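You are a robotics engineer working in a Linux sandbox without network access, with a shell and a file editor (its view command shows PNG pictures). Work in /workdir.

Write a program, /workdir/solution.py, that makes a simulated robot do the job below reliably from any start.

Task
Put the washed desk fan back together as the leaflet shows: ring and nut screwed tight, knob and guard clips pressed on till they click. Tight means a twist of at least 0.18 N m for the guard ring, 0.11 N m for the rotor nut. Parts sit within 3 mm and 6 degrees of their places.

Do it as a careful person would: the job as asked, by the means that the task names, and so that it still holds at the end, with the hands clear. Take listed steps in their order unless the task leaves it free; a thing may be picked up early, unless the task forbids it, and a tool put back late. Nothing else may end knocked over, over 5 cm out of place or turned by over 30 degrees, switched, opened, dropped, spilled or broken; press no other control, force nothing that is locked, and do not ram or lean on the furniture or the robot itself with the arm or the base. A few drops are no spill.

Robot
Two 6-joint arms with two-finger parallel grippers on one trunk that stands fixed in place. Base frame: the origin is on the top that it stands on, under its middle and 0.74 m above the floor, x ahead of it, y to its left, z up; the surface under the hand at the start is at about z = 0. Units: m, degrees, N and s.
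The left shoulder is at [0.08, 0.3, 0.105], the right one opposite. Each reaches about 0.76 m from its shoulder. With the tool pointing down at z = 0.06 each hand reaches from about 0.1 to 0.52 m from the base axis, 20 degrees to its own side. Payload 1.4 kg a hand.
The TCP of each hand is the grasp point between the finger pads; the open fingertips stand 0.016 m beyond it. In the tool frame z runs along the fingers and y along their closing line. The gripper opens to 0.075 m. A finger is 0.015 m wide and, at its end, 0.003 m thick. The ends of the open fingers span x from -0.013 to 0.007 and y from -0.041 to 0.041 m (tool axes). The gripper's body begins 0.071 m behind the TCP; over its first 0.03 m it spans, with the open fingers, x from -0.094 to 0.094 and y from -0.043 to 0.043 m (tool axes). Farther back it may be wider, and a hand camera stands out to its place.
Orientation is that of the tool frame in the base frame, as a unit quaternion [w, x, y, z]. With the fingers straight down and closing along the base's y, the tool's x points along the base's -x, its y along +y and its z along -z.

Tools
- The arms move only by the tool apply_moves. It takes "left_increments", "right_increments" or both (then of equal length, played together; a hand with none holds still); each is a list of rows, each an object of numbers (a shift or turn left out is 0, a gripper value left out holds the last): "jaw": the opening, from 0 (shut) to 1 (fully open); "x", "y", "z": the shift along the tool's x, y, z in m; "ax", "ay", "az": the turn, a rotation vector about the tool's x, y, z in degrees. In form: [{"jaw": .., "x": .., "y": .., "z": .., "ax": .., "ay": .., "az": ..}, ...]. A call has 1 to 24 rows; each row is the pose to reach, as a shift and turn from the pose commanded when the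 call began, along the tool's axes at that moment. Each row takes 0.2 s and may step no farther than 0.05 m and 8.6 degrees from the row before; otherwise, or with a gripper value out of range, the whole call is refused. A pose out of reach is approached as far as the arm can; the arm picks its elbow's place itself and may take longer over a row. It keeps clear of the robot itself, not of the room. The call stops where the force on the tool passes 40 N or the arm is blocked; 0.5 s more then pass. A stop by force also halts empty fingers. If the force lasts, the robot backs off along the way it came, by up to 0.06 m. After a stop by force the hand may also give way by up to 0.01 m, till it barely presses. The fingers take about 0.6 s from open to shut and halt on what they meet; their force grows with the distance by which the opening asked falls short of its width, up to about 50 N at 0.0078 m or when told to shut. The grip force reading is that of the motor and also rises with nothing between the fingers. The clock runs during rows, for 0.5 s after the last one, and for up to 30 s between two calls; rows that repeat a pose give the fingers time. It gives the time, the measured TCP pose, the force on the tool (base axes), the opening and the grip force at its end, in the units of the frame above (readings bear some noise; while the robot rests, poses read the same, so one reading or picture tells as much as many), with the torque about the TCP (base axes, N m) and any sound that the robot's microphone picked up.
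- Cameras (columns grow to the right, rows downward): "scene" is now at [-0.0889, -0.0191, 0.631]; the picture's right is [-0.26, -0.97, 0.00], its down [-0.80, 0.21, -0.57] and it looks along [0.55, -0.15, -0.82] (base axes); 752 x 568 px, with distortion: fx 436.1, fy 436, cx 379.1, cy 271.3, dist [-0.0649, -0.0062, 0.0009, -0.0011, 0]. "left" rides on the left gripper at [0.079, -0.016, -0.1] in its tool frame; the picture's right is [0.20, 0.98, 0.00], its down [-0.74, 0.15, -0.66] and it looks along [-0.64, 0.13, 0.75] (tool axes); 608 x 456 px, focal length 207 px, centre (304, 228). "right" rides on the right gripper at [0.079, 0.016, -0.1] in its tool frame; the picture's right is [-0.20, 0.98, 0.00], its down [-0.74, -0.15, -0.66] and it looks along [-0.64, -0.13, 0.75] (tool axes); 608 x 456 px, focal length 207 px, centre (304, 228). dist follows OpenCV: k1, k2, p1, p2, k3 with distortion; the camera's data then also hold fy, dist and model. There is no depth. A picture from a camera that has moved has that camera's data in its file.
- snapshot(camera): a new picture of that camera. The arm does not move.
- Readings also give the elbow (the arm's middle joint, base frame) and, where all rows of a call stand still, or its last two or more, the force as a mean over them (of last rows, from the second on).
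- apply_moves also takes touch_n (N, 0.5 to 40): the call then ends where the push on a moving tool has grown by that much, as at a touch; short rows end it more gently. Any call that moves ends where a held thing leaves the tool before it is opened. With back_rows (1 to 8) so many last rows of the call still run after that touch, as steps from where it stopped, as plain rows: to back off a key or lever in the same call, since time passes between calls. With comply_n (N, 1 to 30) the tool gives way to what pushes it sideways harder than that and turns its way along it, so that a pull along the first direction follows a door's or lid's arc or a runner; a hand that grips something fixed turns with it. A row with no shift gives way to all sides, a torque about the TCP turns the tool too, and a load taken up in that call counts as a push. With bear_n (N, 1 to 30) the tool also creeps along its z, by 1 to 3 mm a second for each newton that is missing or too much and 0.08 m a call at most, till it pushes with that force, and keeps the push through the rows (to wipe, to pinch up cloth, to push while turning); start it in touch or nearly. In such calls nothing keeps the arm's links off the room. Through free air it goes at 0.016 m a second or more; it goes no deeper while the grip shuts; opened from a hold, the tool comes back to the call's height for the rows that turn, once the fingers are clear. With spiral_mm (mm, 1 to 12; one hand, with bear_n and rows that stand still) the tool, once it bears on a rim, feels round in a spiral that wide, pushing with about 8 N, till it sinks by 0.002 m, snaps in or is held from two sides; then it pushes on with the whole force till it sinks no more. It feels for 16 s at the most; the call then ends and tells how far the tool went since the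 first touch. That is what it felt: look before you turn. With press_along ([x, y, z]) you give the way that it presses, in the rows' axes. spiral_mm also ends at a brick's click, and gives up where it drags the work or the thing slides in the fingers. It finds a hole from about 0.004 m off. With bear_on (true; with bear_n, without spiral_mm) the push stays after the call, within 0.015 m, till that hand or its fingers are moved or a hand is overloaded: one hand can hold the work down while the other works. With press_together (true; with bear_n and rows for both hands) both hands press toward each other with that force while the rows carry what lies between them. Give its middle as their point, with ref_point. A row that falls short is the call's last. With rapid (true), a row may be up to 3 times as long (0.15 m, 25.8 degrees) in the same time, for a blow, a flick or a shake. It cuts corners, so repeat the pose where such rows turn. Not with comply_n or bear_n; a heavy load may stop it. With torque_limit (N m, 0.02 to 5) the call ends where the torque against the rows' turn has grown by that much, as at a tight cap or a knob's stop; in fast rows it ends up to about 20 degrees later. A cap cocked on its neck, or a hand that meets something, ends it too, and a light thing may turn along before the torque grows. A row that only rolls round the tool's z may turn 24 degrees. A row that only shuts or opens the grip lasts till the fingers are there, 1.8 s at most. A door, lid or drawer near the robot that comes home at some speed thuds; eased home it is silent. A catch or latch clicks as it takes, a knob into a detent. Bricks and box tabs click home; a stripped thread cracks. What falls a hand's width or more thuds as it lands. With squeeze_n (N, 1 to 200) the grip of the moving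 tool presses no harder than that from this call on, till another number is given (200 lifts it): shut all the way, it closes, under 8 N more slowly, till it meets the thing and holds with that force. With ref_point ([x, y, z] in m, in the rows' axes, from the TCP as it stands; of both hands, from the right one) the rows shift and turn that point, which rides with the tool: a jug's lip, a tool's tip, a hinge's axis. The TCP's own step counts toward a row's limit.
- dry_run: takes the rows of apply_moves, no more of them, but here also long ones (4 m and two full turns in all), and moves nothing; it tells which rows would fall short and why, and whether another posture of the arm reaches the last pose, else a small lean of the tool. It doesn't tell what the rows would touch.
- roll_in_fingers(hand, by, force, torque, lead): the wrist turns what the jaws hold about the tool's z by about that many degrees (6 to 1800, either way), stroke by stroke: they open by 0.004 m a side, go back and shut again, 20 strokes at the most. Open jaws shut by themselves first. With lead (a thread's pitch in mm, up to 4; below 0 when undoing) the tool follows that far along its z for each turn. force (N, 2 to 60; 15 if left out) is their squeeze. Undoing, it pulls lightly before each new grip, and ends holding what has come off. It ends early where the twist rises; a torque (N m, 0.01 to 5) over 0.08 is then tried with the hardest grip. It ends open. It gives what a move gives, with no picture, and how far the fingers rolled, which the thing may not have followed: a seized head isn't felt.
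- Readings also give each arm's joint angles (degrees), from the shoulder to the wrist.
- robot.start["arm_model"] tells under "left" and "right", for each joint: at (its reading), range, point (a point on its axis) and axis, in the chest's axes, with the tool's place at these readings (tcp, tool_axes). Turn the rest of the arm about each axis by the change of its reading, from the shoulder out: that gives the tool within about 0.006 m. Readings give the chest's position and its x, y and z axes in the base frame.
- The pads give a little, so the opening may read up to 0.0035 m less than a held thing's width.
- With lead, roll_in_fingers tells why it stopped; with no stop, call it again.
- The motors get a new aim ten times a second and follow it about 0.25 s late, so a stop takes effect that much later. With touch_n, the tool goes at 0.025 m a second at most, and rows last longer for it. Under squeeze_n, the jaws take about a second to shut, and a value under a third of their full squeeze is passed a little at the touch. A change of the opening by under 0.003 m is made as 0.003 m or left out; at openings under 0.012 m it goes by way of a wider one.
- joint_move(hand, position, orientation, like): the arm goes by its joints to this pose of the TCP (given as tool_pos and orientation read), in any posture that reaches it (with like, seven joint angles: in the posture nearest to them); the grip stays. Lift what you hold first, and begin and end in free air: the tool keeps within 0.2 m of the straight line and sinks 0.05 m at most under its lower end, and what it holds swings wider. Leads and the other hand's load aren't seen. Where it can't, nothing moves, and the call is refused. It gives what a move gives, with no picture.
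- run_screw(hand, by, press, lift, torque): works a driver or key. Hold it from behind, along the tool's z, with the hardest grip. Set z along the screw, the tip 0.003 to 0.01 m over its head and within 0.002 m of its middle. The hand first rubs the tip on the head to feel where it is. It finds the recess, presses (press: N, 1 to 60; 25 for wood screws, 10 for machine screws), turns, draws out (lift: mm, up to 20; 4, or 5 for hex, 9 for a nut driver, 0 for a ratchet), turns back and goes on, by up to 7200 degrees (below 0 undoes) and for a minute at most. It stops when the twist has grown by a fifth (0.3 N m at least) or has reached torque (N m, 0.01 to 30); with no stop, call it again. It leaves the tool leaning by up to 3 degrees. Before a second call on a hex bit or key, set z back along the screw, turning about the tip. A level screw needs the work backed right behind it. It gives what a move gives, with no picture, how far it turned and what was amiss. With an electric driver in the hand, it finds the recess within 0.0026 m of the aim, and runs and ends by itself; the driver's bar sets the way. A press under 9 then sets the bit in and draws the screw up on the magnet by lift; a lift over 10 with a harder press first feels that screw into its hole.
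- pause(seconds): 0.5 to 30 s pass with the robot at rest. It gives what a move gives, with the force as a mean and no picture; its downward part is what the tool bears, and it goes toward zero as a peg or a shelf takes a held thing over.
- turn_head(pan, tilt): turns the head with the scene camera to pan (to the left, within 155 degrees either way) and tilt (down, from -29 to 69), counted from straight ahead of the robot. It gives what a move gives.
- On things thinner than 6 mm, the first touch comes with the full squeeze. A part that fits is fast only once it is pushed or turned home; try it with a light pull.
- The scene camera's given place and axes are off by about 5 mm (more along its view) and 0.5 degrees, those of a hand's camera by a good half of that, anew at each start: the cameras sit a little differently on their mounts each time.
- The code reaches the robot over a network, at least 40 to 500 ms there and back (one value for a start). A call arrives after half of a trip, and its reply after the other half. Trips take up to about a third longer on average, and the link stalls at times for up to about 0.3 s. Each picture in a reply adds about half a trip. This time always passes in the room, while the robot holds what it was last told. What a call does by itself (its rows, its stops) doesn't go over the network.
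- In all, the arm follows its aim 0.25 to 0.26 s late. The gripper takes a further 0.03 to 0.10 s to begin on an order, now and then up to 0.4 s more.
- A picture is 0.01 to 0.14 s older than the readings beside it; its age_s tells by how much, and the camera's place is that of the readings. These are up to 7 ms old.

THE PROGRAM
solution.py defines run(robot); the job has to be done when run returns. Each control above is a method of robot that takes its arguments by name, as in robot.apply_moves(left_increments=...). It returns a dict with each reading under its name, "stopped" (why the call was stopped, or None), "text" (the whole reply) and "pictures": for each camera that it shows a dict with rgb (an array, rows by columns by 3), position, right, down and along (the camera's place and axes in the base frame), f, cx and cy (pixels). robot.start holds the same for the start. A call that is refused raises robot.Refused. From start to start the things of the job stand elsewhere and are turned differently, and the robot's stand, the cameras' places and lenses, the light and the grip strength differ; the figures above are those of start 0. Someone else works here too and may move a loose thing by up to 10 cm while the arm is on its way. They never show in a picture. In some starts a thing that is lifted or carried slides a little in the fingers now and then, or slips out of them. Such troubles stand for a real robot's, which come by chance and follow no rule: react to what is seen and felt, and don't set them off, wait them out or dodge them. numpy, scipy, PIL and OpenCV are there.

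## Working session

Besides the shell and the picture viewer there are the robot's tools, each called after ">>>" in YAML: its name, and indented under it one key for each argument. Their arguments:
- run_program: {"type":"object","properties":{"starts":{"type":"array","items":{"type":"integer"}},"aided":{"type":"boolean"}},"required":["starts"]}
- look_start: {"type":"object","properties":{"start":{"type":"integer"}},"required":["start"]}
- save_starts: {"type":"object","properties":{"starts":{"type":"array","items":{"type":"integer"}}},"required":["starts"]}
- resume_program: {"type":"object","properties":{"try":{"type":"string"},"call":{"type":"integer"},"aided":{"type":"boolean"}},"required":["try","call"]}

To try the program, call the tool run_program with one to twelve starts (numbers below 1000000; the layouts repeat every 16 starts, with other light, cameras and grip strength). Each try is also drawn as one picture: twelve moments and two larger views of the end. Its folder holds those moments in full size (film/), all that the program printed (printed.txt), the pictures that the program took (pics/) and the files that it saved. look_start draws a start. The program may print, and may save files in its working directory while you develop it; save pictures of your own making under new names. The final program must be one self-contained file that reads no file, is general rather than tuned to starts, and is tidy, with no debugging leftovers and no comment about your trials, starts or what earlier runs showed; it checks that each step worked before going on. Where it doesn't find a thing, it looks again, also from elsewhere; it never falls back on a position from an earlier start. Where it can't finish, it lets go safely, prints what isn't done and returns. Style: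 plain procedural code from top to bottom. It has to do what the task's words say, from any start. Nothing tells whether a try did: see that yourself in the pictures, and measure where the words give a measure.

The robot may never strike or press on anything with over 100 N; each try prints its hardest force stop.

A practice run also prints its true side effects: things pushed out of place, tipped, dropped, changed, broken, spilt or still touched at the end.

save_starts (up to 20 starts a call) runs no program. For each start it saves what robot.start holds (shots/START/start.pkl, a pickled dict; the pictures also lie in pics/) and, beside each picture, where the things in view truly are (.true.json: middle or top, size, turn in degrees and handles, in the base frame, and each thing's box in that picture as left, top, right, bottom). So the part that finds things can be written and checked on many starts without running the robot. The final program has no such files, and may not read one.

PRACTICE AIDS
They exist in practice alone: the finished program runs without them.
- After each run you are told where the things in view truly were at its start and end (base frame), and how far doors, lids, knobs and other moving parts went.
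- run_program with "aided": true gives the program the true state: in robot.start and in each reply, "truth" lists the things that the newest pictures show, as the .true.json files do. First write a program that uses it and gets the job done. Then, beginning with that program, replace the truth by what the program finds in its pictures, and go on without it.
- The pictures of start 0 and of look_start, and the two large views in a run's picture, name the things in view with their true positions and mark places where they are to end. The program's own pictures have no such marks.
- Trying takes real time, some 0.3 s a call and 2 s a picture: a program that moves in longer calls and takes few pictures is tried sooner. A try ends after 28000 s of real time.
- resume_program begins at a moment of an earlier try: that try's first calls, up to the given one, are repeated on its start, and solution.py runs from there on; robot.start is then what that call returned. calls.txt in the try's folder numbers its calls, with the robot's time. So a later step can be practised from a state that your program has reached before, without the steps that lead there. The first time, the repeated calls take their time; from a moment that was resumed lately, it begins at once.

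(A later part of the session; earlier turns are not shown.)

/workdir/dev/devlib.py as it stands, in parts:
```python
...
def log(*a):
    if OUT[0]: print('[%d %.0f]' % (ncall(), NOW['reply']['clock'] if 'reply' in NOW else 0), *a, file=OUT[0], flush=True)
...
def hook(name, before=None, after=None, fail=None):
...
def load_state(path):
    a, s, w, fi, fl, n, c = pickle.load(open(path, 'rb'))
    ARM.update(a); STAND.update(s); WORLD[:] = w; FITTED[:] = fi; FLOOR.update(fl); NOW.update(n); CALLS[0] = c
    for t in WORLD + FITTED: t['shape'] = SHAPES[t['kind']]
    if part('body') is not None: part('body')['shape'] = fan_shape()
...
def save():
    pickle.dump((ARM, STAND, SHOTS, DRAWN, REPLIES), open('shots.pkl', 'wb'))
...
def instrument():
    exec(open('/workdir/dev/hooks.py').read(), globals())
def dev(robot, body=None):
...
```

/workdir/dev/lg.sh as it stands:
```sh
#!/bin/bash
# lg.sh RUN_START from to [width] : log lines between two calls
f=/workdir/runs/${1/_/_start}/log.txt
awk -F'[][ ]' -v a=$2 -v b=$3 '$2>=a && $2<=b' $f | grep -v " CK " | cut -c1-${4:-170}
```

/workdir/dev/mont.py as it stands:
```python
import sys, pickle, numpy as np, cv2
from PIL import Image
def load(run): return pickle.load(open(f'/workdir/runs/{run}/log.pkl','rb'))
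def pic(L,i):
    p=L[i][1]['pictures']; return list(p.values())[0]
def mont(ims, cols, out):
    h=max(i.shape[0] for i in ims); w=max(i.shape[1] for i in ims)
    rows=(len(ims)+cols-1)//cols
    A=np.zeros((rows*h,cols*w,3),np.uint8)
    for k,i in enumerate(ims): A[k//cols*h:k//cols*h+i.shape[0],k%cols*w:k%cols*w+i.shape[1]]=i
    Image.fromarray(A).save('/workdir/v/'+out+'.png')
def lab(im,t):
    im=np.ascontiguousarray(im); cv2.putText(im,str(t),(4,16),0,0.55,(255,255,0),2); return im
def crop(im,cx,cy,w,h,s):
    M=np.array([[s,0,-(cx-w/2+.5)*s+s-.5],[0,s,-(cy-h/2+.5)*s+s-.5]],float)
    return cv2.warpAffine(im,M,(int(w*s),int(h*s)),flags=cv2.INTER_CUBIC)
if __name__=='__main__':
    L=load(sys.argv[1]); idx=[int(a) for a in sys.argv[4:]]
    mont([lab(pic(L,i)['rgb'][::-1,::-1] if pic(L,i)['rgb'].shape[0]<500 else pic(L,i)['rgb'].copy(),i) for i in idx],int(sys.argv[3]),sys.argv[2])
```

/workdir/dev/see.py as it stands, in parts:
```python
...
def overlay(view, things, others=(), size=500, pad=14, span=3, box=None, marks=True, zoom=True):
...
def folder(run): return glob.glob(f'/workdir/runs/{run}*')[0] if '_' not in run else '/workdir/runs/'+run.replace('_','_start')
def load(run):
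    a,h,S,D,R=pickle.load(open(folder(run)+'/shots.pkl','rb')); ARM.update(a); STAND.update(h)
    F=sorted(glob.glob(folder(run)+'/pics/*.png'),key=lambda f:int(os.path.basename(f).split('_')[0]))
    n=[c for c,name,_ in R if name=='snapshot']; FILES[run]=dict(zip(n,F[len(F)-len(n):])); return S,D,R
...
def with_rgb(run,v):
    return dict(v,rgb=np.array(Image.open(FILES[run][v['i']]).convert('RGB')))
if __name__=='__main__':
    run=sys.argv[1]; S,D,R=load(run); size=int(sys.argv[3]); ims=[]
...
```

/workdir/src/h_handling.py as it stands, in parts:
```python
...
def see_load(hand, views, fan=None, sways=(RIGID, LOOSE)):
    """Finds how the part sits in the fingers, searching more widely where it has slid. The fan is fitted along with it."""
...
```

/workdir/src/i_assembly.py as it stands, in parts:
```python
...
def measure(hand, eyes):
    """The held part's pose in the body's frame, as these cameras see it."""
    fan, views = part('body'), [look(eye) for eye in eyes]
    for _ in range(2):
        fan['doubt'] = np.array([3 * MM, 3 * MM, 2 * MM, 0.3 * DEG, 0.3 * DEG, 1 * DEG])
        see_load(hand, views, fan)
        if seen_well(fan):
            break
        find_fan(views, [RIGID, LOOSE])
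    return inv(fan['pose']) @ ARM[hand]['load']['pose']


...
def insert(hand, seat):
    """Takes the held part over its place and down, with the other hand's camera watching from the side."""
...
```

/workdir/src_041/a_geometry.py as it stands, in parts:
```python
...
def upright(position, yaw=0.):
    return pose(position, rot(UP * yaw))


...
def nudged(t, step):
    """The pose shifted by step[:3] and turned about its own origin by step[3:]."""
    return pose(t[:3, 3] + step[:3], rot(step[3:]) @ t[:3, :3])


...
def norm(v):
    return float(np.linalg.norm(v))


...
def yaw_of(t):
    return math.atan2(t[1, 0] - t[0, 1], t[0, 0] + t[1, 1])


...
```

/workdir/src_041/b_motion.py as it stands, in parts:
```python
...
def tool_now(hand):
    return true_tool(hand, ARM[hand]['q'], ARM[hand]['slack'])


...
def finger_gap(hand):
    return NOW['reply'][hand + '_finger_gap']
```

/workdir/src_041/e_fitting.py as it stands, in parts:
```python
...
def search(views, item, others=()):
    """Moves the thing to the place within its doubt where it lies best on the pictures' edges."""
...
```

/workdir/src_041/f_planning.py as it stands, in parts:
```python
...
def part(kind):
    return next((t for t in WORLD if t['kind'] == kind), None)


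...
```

View /workdir/v/b.png

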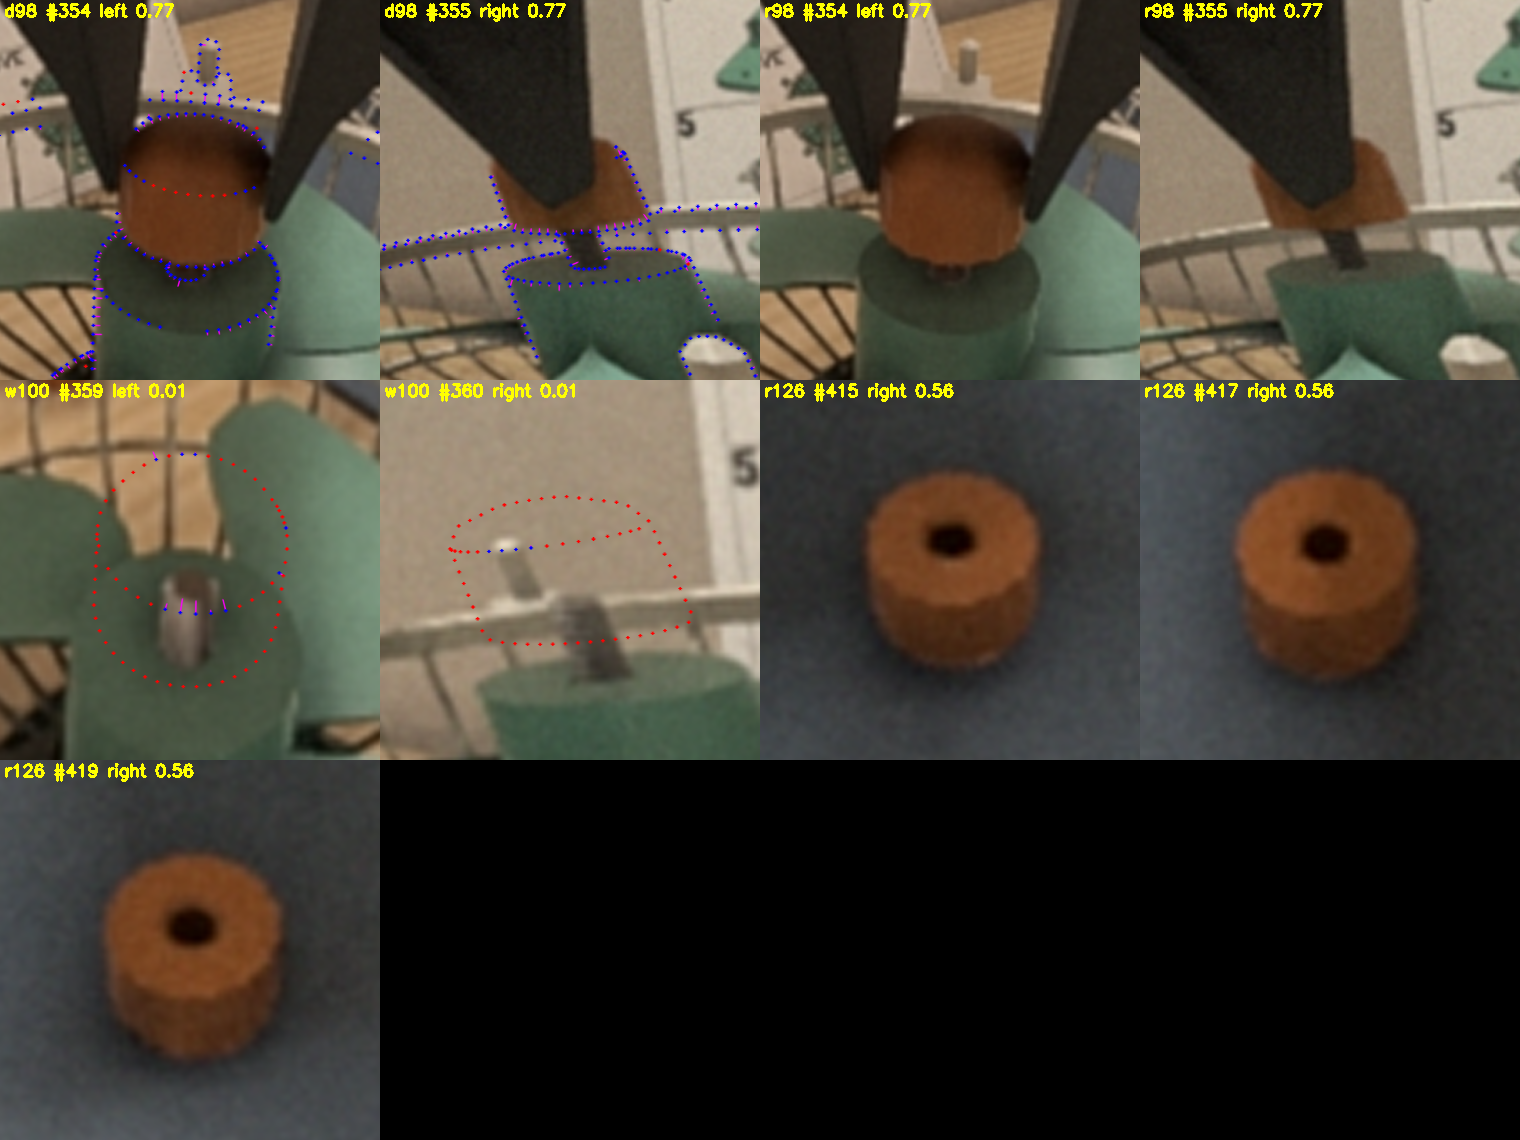

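View /workdir/v/a.png

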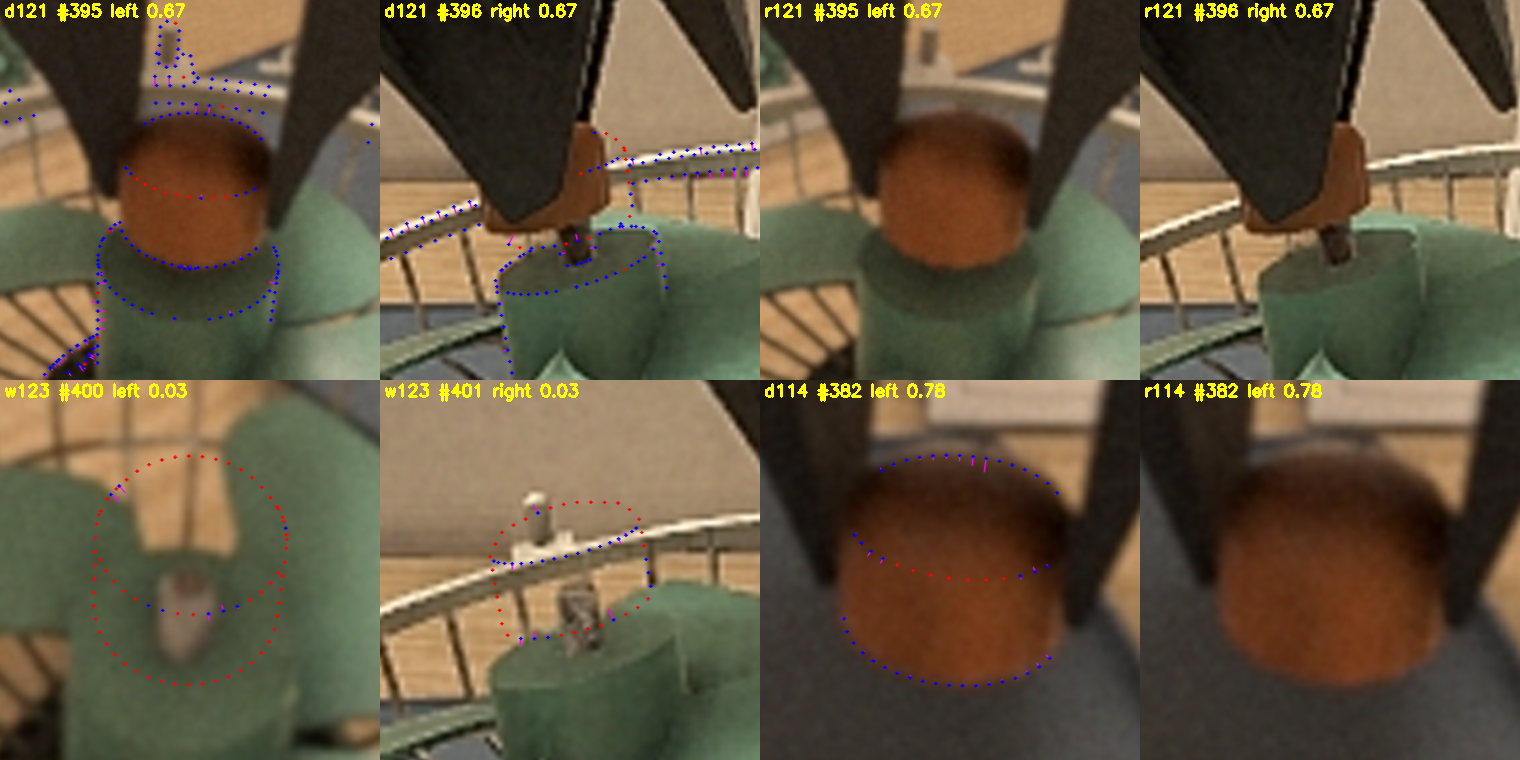

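```bash
cd /workdir; cat > dev/t_bias.py <<'EOF'
import re,sys,glob,numpy as np
np.set_printoptions(precision=1,suppress=True)
rows={}
for f in sorted(sum([glob.glob(f'/workdir/runs/{r}*/log.txt') for r in sys.argv[1:]],[])):
    cur=None
    for l in open(f):
        m=re.search(r'\] take (\w+) (.*?) f',l)
        if m: cur=dict(run=f.split('/')[3].replace('_start','_'),call=l[1:l.index(' ')],kind=m[2],d=[],rel=None,taps=0,f=[],end=''); rows.setdefault(m[2],[]).append(cur)
        if cur is None: continue
        m=re.search(r'load .*? f([\d.]+) dgrip \[(.*?)\](?: rel \((.*?) \|)?',l)
        if m:
            cur['d'].append(np.array(m[2].split(),float)); cur['f'].append(float(m[1]))
            if m[3]: cur['rel']=np.array(m[3].split(),float)
        if '  dip' in l and 'dip 4.0' not in l: cur['taps']+=1
        if 'TROUBLE' in l: cur['end']=l.split('TROUBLE')[1].strip()[:28]; cur=None
        elif '=====' in l: cur=None
for k in ('nut','knob','ring','clip','rotor'):
    print(k)
    for c in rows.get(k,[]):
        if c['rel'] is None: continue
        d=np.array(c['d']); r=c['rel']
        print('  %s %4s first %5.1f %5.1f %5.1f later %5.1f %5.1f %5.1f f %.2f %.2f taps %d z %.1f'%(c['run'],c['call'],*d[0,[0,2,4]],*d[1:,[0,2,4]].sum(0),c['f'][0],c['f'][-1],c['taps'],r[2]), '' if k in('clip','knob') else r[:2],c['end'])
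EOF
python dev/t_bias.py 036 042 | awk '/^clip/{c=1} /^rotor/{c=0} {if(!c || $0 ~ /042|clip/) print}'
```

```text
nut
  036_144  344 first  -0.7   1.0   0.7 later   0.7  -1.3  -1.3 f 0.77 0.78 taps 1 z 164.1 [0.2 0.1] 
  036_147  345 first  -0.5   0.7  -0.5 later   0.8  -0.0   0.7 f 0.72 0.76 taps 1 z 163.8 [-0.2  0.1] 
  036_149  376 first  -0.5   2.8   2.3 later   0.9  -1.6  -0.6 f 0.77 0.91 taps 1 z 163.7 [ 0.5 -0. ] 
  042_150  330 first  -0.2   1.4   1.5 later   2.6  -3.2   2.9 f 0.80 0.73 taps 1 z 163.5 [0.4 0.2] 
  042_151  477 first  -0.0   2.3   3.1 later  -2.8   4.4  -0.9 f 0.84 0.52 taps 1 z 163.3 [-0.8  0.3] 
  042_152  338 first  -0.5   2.4   2.6 later   0.9  -1.3   0.5 f 0.86 0.77 taps 1 z 165.7 [-0.7  0.4] the nut does not sit right
  042_152  425 first  -0.0   2.2   4.5 later  -4.2   5.4  -0.5 f 0.88 0.67 taps 9 z 166.6 [-2.3  0.9] the nut does not go on
  042_153  380 first  -2.2   5.3   5.5 later   0.1  -0.4  -1.2 f 0.78 0.67 taps 1 z 164.6 [ 0.5 -0.3] the nut does not sit right
  042_154  320 first  -1.6   0.7  -1.4 later   1.0   0.2   1.9 f 0.68 0.87 taps 1 z 163.9 [0.3 0. ] 
  042_155  334 first  -0.1   0.4   1.6 later   1.3  -1.4   1.5 f 0.90 0.83 taps 1 z 165.7 [ 0.4 -0.4] 
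knob
  036_144   99 first   0.2  -1.0   0.1 later   0.6  -0.2   0.9 f 1.00 0.96 taps 1 z 27.9  
  036_145  127 first  -0.4  -0.0  -0.3 later   0.1  -0.2   0.2 f 0.89 0.83 taps 1 z 23.2  
  036_146   97 first   0.5   0.9   0.8 later  -0.1   0.0  -0.3 f 0.92 0.86 taps 1 z 24.1  
  036_147  100 first  -0.3   0.4   0.1 later  -1.1   1.5  -0.8 f 0.98 0.90 taps 1 z 23.4  
  036_148   99 first  -0.9   1.3   0.2 later   0.6  -0.6   0.6 f 0.87 0.88 taps 1 z 26.8  
  036_149   99 first  -0.3   0.3   0.6 later   0.4  -0.5   0.7 f 0.83 0.87 taps 1 z 25.0  
  042_150   95 first  -0.6  -0.4   0.1 later   1.1  -1.3   0.3 f 0.88 0.86 taps 1 z 27.4  
  042_151  120 first  -0.1   0.5   0.7 later  -0.4   0.6  -0.1 f 0.89 0.74 taps 1 z 25.3  
  042_152   95 first  -0.4   0.2   0.9 later  -0.9   1.1  -0.5 f 0.84 0.69 taps 1 z 24.0  
  042_153  100 first   0.6   0.1   1.9 later  -0.4   0.4  -0.8 f 0.86 0.85 taps 1 z 24.4  
  042_154   94 first  -0.4  -0.4  -0.1 later  -0.3   0.5   0.2 f 0.94 0.91 taps 1 z 24.3  
  042_155   95 first  -0.1  -0.3   0.8 later  -1.1   1.6  -0.3 f 0.92 0.93 taps 1 z 23.1  
ring
  036_144  197 first   0.6   0.9   0.5 later  -0.8   0.8  -2.2 f 0.97 0.75 taps 1 z 114.7 [-0.1 -0.3] 
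  036_145  234 first  -1.2  -0.6  -0.3 later   1.4  -1.5   1.5 f 0.89 0.84 taps 1 z 115.3 [ 0.3 -0.3] 
  036_146  228 first   0.5   0.2   0.4 later   0.1  -0.3  -0.5 f 0.93 0.81 taps 1 z 114.6 [0.1 0.3] 
  036_147  197 first  -0.3   0.7   0.2 later  -3.5   5.1  -1.1 f 0.88 0.74 taps 1 z 117.4 [ 0.4 -1.2] 
  036_148  202 first  -0.4   0.8   0.1 later  -0.8   1.6  -0.7 f 0.88 0.76 taps 1 z 113.3 [ 1.2 -0.4] 
  036_149  204 first  -0.3   0.2   0.5 later   0.1  -0.1  -0.2 f 0.88 0.83 taps 1 z 114.2 [-0.1  0.2] 
  042_150  194 first   0.2  -0.7   0.9 later  -1.0   1.1  -1.0 f 0.85 0.70 taps 1 z 113.2 [ 1.6 -1.7] 
  042_151  214 first  -0.5   0.2  -0.1 later   0.3   0.4  -1.0 f 0.89 0.68 taps 1 z 114.5 [-0.1  0. ] 
  042_152  186 first  -1.2   0.8  -0.4 later   1.0  -0.9   1.3 f 0.82 0.77 taps 1 z 116.5 [ 0.7 -0.8] 
  042_153  247 first   0.8  -0.8   1.0 later   0.9  -1.1  -1.3 f 0.84 0.80 taps 1 z 115.1 [ 0.7 -1.1] 
  042_154  184 first   1.0  -0.2   0.6 later  -0.4   0.4  -1.4 f 0.87 0.82 taps 1 z 114.8 [-0.3  0.2] 
  042_155  191 first   0.4  -0.5   0.7 later   0.1  -0.1  -0.4 f 0.95 0.91 taps 1 z 114.7 [0. 0.] 
clip
  036_144  545 first -12.8  -5.4 -16.6 later  13.2   6.3  17.7 f 0.75 0.79 taps 1 z 161.0  the clip does not click
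  036_149  580 first  -0.5  -0.1   0.0 later   0.3   0.5   3.2 f 0.90 0.57 taps 1 z 158.0  the clip does not click
  036_149  675 first  -0.6  -0.4   0.5 later   4.4  -3.2  12.2 f 0.91 0.68 taps 1 z 161.1  the clip does not click
  042_150  673 first  -1.1  -0.0   0.3 later   1.5  -2.2   0.3 f 0.82 0.87 taps 1 z 164.3  
  042_150  715 first  -0.6  -0.7  -0.2 later   1.6  -0.3   7.0 f 0.73 0.68 taps 1 z 157.2  
  042_150  755 first  -0.7  -0.4   0.8 later  -1.8   2.7   0.3 f 0.66 0.77 taps 1 z 159.1  
  042_150  806 first  -0.3   0.6   1.6 later  -0.3   1.1   1.8 f 0.61 0.71 taps 1 z 161.3  
  042_151  743 first  -1.4  -0.3  -0.1 later  -9.2  -7.9  15.6 f 0.72 0.34 taps 1 z 181.0  cannot make out the clip in 
  042_154  521 first   0.1   0.4   0.5 later  -0.3   0.9   1.3 f 0.91 0.91 taps 1 z 160.6  
  042_154  561 first  -0.1   0.7  -0.9 later   2.0  -0.5   9.9 f 0.88 0.72 taps 1 z 161.0  the clip does not click
  042_155  564 first  -0.4   0.3   0.2 later  -0.3   0.3  -0.1 f 0.83 0.80 taps 1 z 164.9  
  042_155  604 first   0.4   0.7  -0.2 later   0.0   0.6   2.0 f 0.79 0.79 taps 1 z 158.9  
  042_155  649 first  -2.6  -2.4   1.7 later   0.0  -0.2  -0.3 f 1.00 0.86 taps 1 z 164.7  
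  042_155  688 first   0.0   0.6  -0.5 later  -0.2   0.6   2.3 f 0.71 0.70 taps 1 z 164.9  
rotor
  036_144  311 first   0.4   0.1   0.0 later  -0.2   0.8  -0.1 f 0.71 0.68 taps 1 z 160.2 [-0.3  0.4] 
  036_147  308 first   0.2   0.2   0.1 later  -0.6   1.0   0.1 f 0.76 0.69 taps 1 z 162.7 [0. 0.] 
  036_149  312 first  -0.5   1.0   0.3 later  -0.2   0.6  -0.9 f 0.62 0.59 taps 1 z 163.1 [-0.4 -0.1] 
  042_150  295 first  -0.9   0.9   0.1 later  -0.5   1.0  -0.1 f 0.67 0.61 taps 1 z 161.2 [0.3 0. ] 
  042_151  430 first  -1.5  -1.0   3.9 later  -1.9   5.3  -5.1 f 0.32 0.46 taps 1 z 163.9 [-0.1  0.3] 
  042_152  302 first   0.5   0.5   0.2 later  -0.3   0.6   0.2 f 0.66 0.64 taps 1 z 162.4 [0.4 0.5] 
  042_153  341 first   0.2   0.2  -0.2 later  -0.6   0.8  -0.1 f 0.67 0.67 taps 1 z 161.1 [0.5 0.3] 
  042_154  285 first   0.5   0.3  -0.0 later  -0.6   1.2   0.0 f 0.73 0.67 taps 1 z 160.9 [-0.1 -0.3] 
  042_155  292 first  -0.1   0.4   0.0 later  -1.8   1.3   1.1 f 0.71 0.66 taps 1 z 161.8 [-0.3 -0.2] 
```

```bash
cd /workdir; dev/lg.sh 042_151 477 502 150 | grep load; dev/lg.sh 036_147 197 225 150| grep load; dev/lg.sh 042_154 561 600 150 | grep -v line_up
```

```text
[479 1043]   load nut f0.84 dgrip [-0.   0.   2.3  0.   3.1 -0. ] d141
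[483 1055]   load nut f0.58 dgrip [-0.3 -0.   0.2  0.1  0.2 -0. ] rel (-0.8 -0.1 182.6 | 0.2 -0.6 130.1) fan f0.63 l0.71 d144
[490 1065]   load nut f0.60 dgrip [-2.1  0.5  3.6  0.5 -0.8  0.1] rel (-1.4 0.7 171.4 | 0.9 0.5 129.5) fan f0.64 l0.80 d146
[494 1070]   load nut f0.56 dgrip [-0.9  0.1  1.4 -0.  -0.5  0. ] rel (1.0 -1.1 172.2 | 1.4 1.3 129.6) fan f0.65 l0.81 d149
[497 1075]   load nut f0.52 dgrip [ 0.5  0.1 -0.8 -0.1  0.2  0. ] rel (-0.8 0.3 163.3 | -0.1 -0.7 129.7) fan f0.62 l0.75 d152
[199 360]   load ring f0.88 dgrip [-0.3 -0.1  0.7  0.1  0.2 -0. ] d46
[204 373]   load ring f0.76 dgrip [-1.9  0.3  2.5 -0.  -0.5 -0. ] rel (-1.8 1.4 179.1 | 0.1 0.1 150.9) fan f0.69 d47
[207 375]   load ring f0.80 dgrip [-1.   0.2  1.5 -0.1 -0.7 -0. ] rel (0.2 -0.7 171.9 | 1.1 1.0 151.5) fan f0.66 d48
[209 375]   load ring f0.77 dgrip [-1.   0.3  1.6 -0.2 -0.4  0. ] rel (-0.9 0.3 170.7 | 1.2 1.4 151.6) fan f0.69 d49
[216 384]   load ring f0.69 dgrip [ 0.4 -0.  -0.8 -0.   0.1  0. ] rel (0.4 -1.4 125.4 | -0.7 -0.2 151.2) fan f0.66 d50
[219 387]   load ring f0.74 dgrip [ 0.  -0.   0.3 -0.   0.4  0. ] rel (0.4 -1.2 117.4 | -2.1 -1.4 151.1) fan f0.66 d51
[561 1074] take left clip f0.82 gap 13.4 grip err [-0.44 -0.   -0.22] d134
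[563 1077]   load clip f0.88 dgrip [-0.1 -0.1  0.7  0.  -0.9 -0. ] d135
[565 1087] watch right True dist 214
[567 1087]   load clip f0.95 dgrip [-0.2 -0.   0.4  0.   0.2 -0. ] rel (-70.8 -71.1 185.3 | -0.4 0.7 100.0) fan f0.69 l0.68 d136
[574 1094]   load clip f0.88 dgrip [-0.1 -0.   0.1 -0.   0.1  0. ] rel (-71.8 -71.5 175.9 | 0.4 1.4 98.4) fan f0.68 l0.68 d137
[580 1099]   load clip f0.88 dgrip [-0.1  0.   0.1  0.  -0.1 -0. ] rel (-70.6 -72.9 172.8 | -0.1 1.0 98.1) fan f0.66 l0.68 d138
[581 1102]   dip 12.9 True [-3.3, 1.2, -1.6]
[583 1102]   load clip f0.72 dgrip [ 2.4 -0.2 -1.1 -0.   9.7 -1.4] rel (-72.3 -74.4 161.0 | -10.3 2.6 99.2) fan f0.67 l0.73 d140
[585 1107]   press 3 6 True [1.7, -0.8, 7.0] z 177.3
[586 1108]   press 6 9 True [0.6, 1.0, 8.9] z 176.4
[587 1109]   press 9 12 True [3.1, -0.5, 11.8] z 175.6
[588 1110]   press 12 15 True [0.4, 2.0, 13.0] z 174.5
[589 1111]   press 15 18 True [-1.6, 3.3, 14.9] z 173.7
[590 1112]   press 18 21 True [2.0, 3.3, 19.5] z 171.7
[591 1114]   press 21 24 True [2.1, 3.5, 22.4] z 170.0
[592 1115]   press 24 27 True [3.0, 3.5, 24.9] z 165.6
[593 1116]   press 27 30 True [2.4, 3.7, 28.6] z 164.7
[594 1117]   press 30 33 True [3.4, 5.5, 29.9] z 164.1
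[595 1118]   press 33 36 True [1.6, 6.2, 32.7] z 163.3
[596 1120]   press 0 0 True [-1.3, 0.4, 1.2] z 177.5
[596 1120] TROUBLE the clip does not click
```

```bash
cd /workdir; python dev/see.py 042_151 6 300 d144 d149 d152 && cp v/a.png v/b.png; python dev/see.py 036_147 6 300 d47 d49 d51 && cp v/a.png v/c.png; python dev/see.py 042_154 6 300 d138 d140 r140; python -c "
from PIL import Image
ims=[Image.open('v/'+n+'.png') for n in 'bca']; W=max(i.width for i in ims); o=Image.new('RGB',(W,sum(i.height for i in ims))); y=0
for i in ims: o.paste(i,(0,y)); y+=i.height
o.save('v/a.png')"
```

```text
(no output)
```

View /workdir/v/a.png

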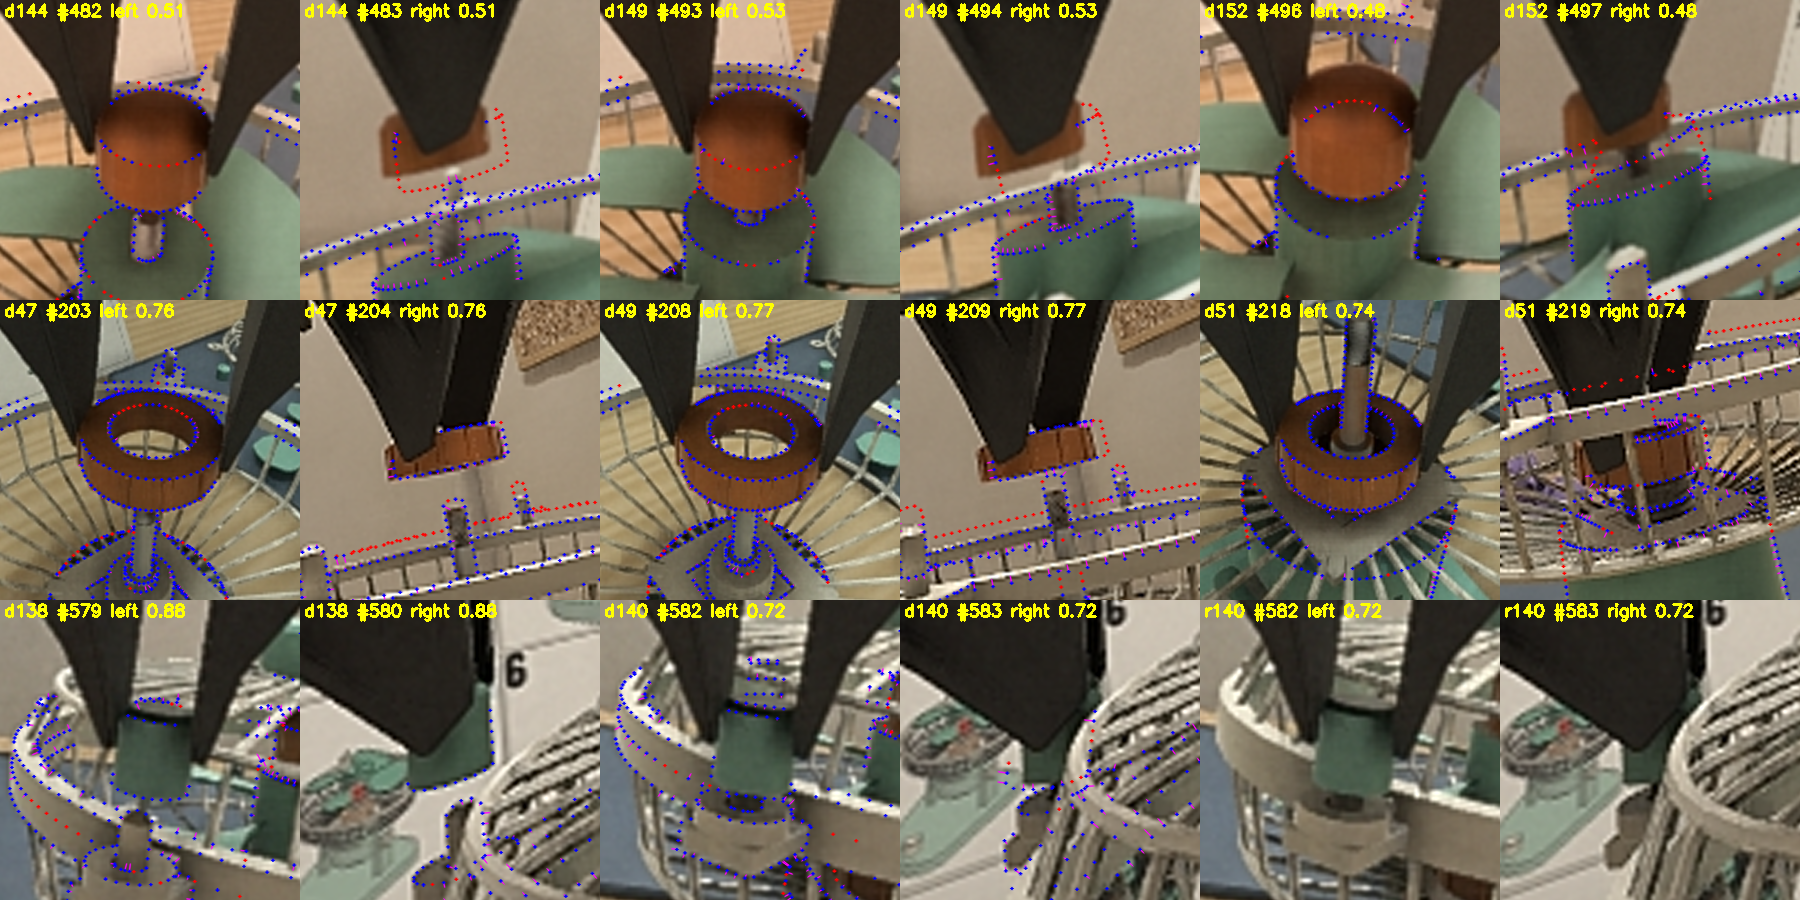

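```bash
cd /workdir; cat > dev/t_load.py <<'EOF'
# replays the see_load sequences of logged runs with the present code
import sys,re,os; sys.path.insert(0,'/workdir/dev')
import devlib
from devlib import *
import see, mont
def sequences(run):
    f=see.folder(run); ck=None; out=[]; cur=None
    for l in open(f+'/log.txt'):
        if not l.startswith('['): continue
        c=int(l[1:l.index(' ')])
        if ' CK ' in l: ck=c; cur=None
        m=re.search(r'\] take (left|right) (.*?) f',l)
        if m: cur=dict(run=run,ck=ck,hand=m[1],kind=m[2],call=c,loads=[],dips=[]); out.append(cur)
        m=re.search(r'load .*? f([\d.]+) dgrip \[(.*?)\](?: rel \((.*?) \|)?.* d(\d+)',l)
        if m and cur: cur['loads'].append((c,np.array(m[2].split(),float),m[3],int(m[4]),float(m[1])))
        if 'TROUBLE' in l: cur=None
    return [s for s in out if len(s['loads'])>1]
def set_arms(v):
    NOW['reply']={'clock':0}
    for h,(q,s,g) in v['arms'].items(): ARM[h].update(q=q,slack=s); NOW['reply'][h+'_finger_gap']=g
def replay(s,S,D,draw=None):
    load_state(see.folder(s['run'])+'/ck_%d.pkl'%s['ck']); hand=s['hand']; fan=part('body'); NOW['stray']=None
    ims=[]; res=[]
    for n,(c,dg,rel,d,f) in enumerate(s['loads']):
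        views=[see.with_rgb(s['run'],S[v['i']]) for v in D[d][0]]; set_arms(views[0])
        if n==0:
            k=d
            while k>0 and D[k-1][0][0]['i']==D[d][0][0]['i']: k-=1
            best=min(range(k,d+1),key=lambda j:abs(D[j][1][0]['fits']-f)); p=D[best][1][0]['pose']
            item=min((t for t in WORLD if t['kind']==s['kind']),key=lambda t:norm(t['pose'][:2,3]-p[:2,3]))
            g=inv(tool_now(hand))@p; item['grip']=nudged(g,-np.r_[dg[:3]*MM,dg[3:]*DEG]); g0=item['grip'].copy(); ARM[hand]['load']=item
            item['taken']=g0.copy()
        if n==1: fan['pose']=upright(D[d][1][-1]['pose'][:3,3]*[1,1,0],yaw_of(D[d][1][-1]['pose'])) if norm(D[d][1][-1]['pose'][:2,3]-fan['pose'][:2,3])>0.008 else upright(fan['pose'][:3,3]*[1,1,0],yaw_of(fan['pose']))
        it=iter(views); devlib.look=lambda name: next(it)
        try:
            if n==0: devlib.see_load(hand,views); r=None
            else: r=devlib.measure(hand,[hand,'x'])
        except RuntimeError as e: res.append((c,None,None,0,0)); continue
        res.append((c,r,gap(g0,item['grip']),item['fits'],item.get('worst',0)))
        if draw is not None and n:
            vs=devlib.LAST[0]; ims+=[mont.lab(see.overlay(v,[item,fan],[],draw),'%d %.2f'%(c,item['fits'])) for v in vs]
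    return res,ims
devlib.LAST=[None]; _fits=[]
devlib.hook('fit',after=lambda vs,views,things,*a,**k:_fits.append((vs,things)))
def _after(r,hand,*a,**k):
    item=ARM[hand]['load']; devlib.LAST[0]=next(vs for vs,t in _fits[::-1] if t[0]['pose'] is item['pose']); _fits.clear()
devlib.hook('see_load',after=_after)
if __name__=='__main__':
    kinds=sys.argv[1].split(','); draw=int(os.environ.get('DRAW',0)) or None; allims=[]
    for run in sys.argv[2:]:
        run,*only=run.split(':'); S,D,R=see.load(run)
        for s in sequences(run):
            if s['kind'].split()[0] not in kinds or only and str(s['call']) not in only: continue
            t0=time.time(); res,ims=replay(s,S,D,draw); allims+=ims[-4:] if len(ims)>6 else ims[:2]+ims[-2:]
            ok=[r for r in res if r[2] is not None]; G=np.array([r[2][[0,2,4]]*[1e3,1e3,1/DEG] for r in ok]); last=res[-1][1]
            pos='lost' if last is None else '%5.1f %5.1f %5.1f'%(*(last[:2,3]*1e3-min([np.zeros(2),KNOB_PIN,*PINS],key=lambda p:norm(p-last[:2,3]*1e3))),last[2,3]*1e3)
            print('%s %4d %-5s first %4.1f %4.1f %4.1f | 2nd %4.1f %4.1f %4.1f | last %4.1f %4.1f %4.1f | sd %.1f | f %.2f w %.2f | end %s | %.1fs'%(run,s['call'],s['kind'][:5],*G[0],*G[min(1,len(G)-1)],*G[-1],G[1:-1,:2].std(0).max() if len(G)>3 else 0,min(r[3] for r in res),min(r[4] for r in res[1:]),pos,(time.time()-t0)/len(res)),flush=True)
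    if draw: mont.mont(allims,8,'a')
EOF
time python dev/t_load.py nut,ring 036_147 042_151 042_152 042_153 042_155
```

```text
036_147  197 ring  first -0.3  0.7  0.2 | 2nd -2.2  3.3 -0.4 | last -2.3  3.7 -0.1 | sd 1.5 | f 0.69 w 0.00 | end   1.8  -2.4 119.2 | 0.2s
036_147  345 nut   first -2.8  5.4  0.7 | 2nd -3.1  5.7  1.1 | last -2.4  5.0  0.5 | sd 0.7 | f 0.49 w 0.00 | end  -3.5   2.1 160.2 | 0.7s
042_151  214 ring  first -0.5  0.3 -0.1 | 2nd  0.8 -1.8  1.3 | last -0.1  0.6 -1.1 | sd 0.6 | f 0.59 w 0.00 | end  -0.1   0.0 114.5 | 0.2s
042_151  477 nut   first -0.0  2.3  3.1 | 2nd -0.3  2.4  3.2 | last -0.1  2.3  3.7 | sd 0.4 | f 0.55 w 0.00 | end   2.6  -1.8 166.6 | 0.5s
042_152  186 ring  first -1.2  0.8 -0.4 | 2nd -0.1 -0.6  1.1 | last -0.3 -0.0  0.9 | sd 0.5 | f 0.71 w 0.00 | end   0.7  -0.8 116.5 | 0.2s
042_152  338 nut   first -0.5  2.4  2.7 | 2nd  0.1  1.1  3.2 | last  0.3  1.1  3.4 | sd 0.1 | f 0.64 w 0.00 | end  -0.7   0.4 165.7 | 0.3s
042_152  425 nut   first -0.0  2.2  4.5 | 2nd -0.3  2.5  5.0 | last -0.3  3.0  6.0 | sd 0.8 | f 0.62 w 0.00 | end   1.5   4.6 169.8 | 0.2s
042_153  247 ring  first  0.8 -0.7  1.0 | 2nd  1.0 -1.2  1.2 | last  1.6 -1.8 -0.5 | sd 0.4 | f 0.72 w 0.00 | end   0.7  -1.0 115.1 | 0.2s
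042_153  380 nut   first -2.2  5.3  5.6 | 2nd -2.6  5.0  4.3 | last -2.1  5.0  4.2 | sd 0.1 | f 0.59 w 0.00 | end   0.5  -0.3 164.6 | 0.4s
042_155  191 ring  first  0.5 -0.6  0.7 | 2nd  0.8 -1.2  1.1 | last  0.5 -0.7  0.4 | sd 0.1 | f 0.85 w 0.00 | end   0.0   0.0 114.7 | 0.1s
042_155  334 nut   first -0.1  0.4  1.6 | 2nd  0.8 -1.0  2.1 | last  1.2 -1.0  3.1 | sd 0.1 | f 0.76 w 0.00 | end   0.4  -0.4 165.7 | 0.2s
real	0m22.043s
user	0m42.823s
sys	0m0.347s
```

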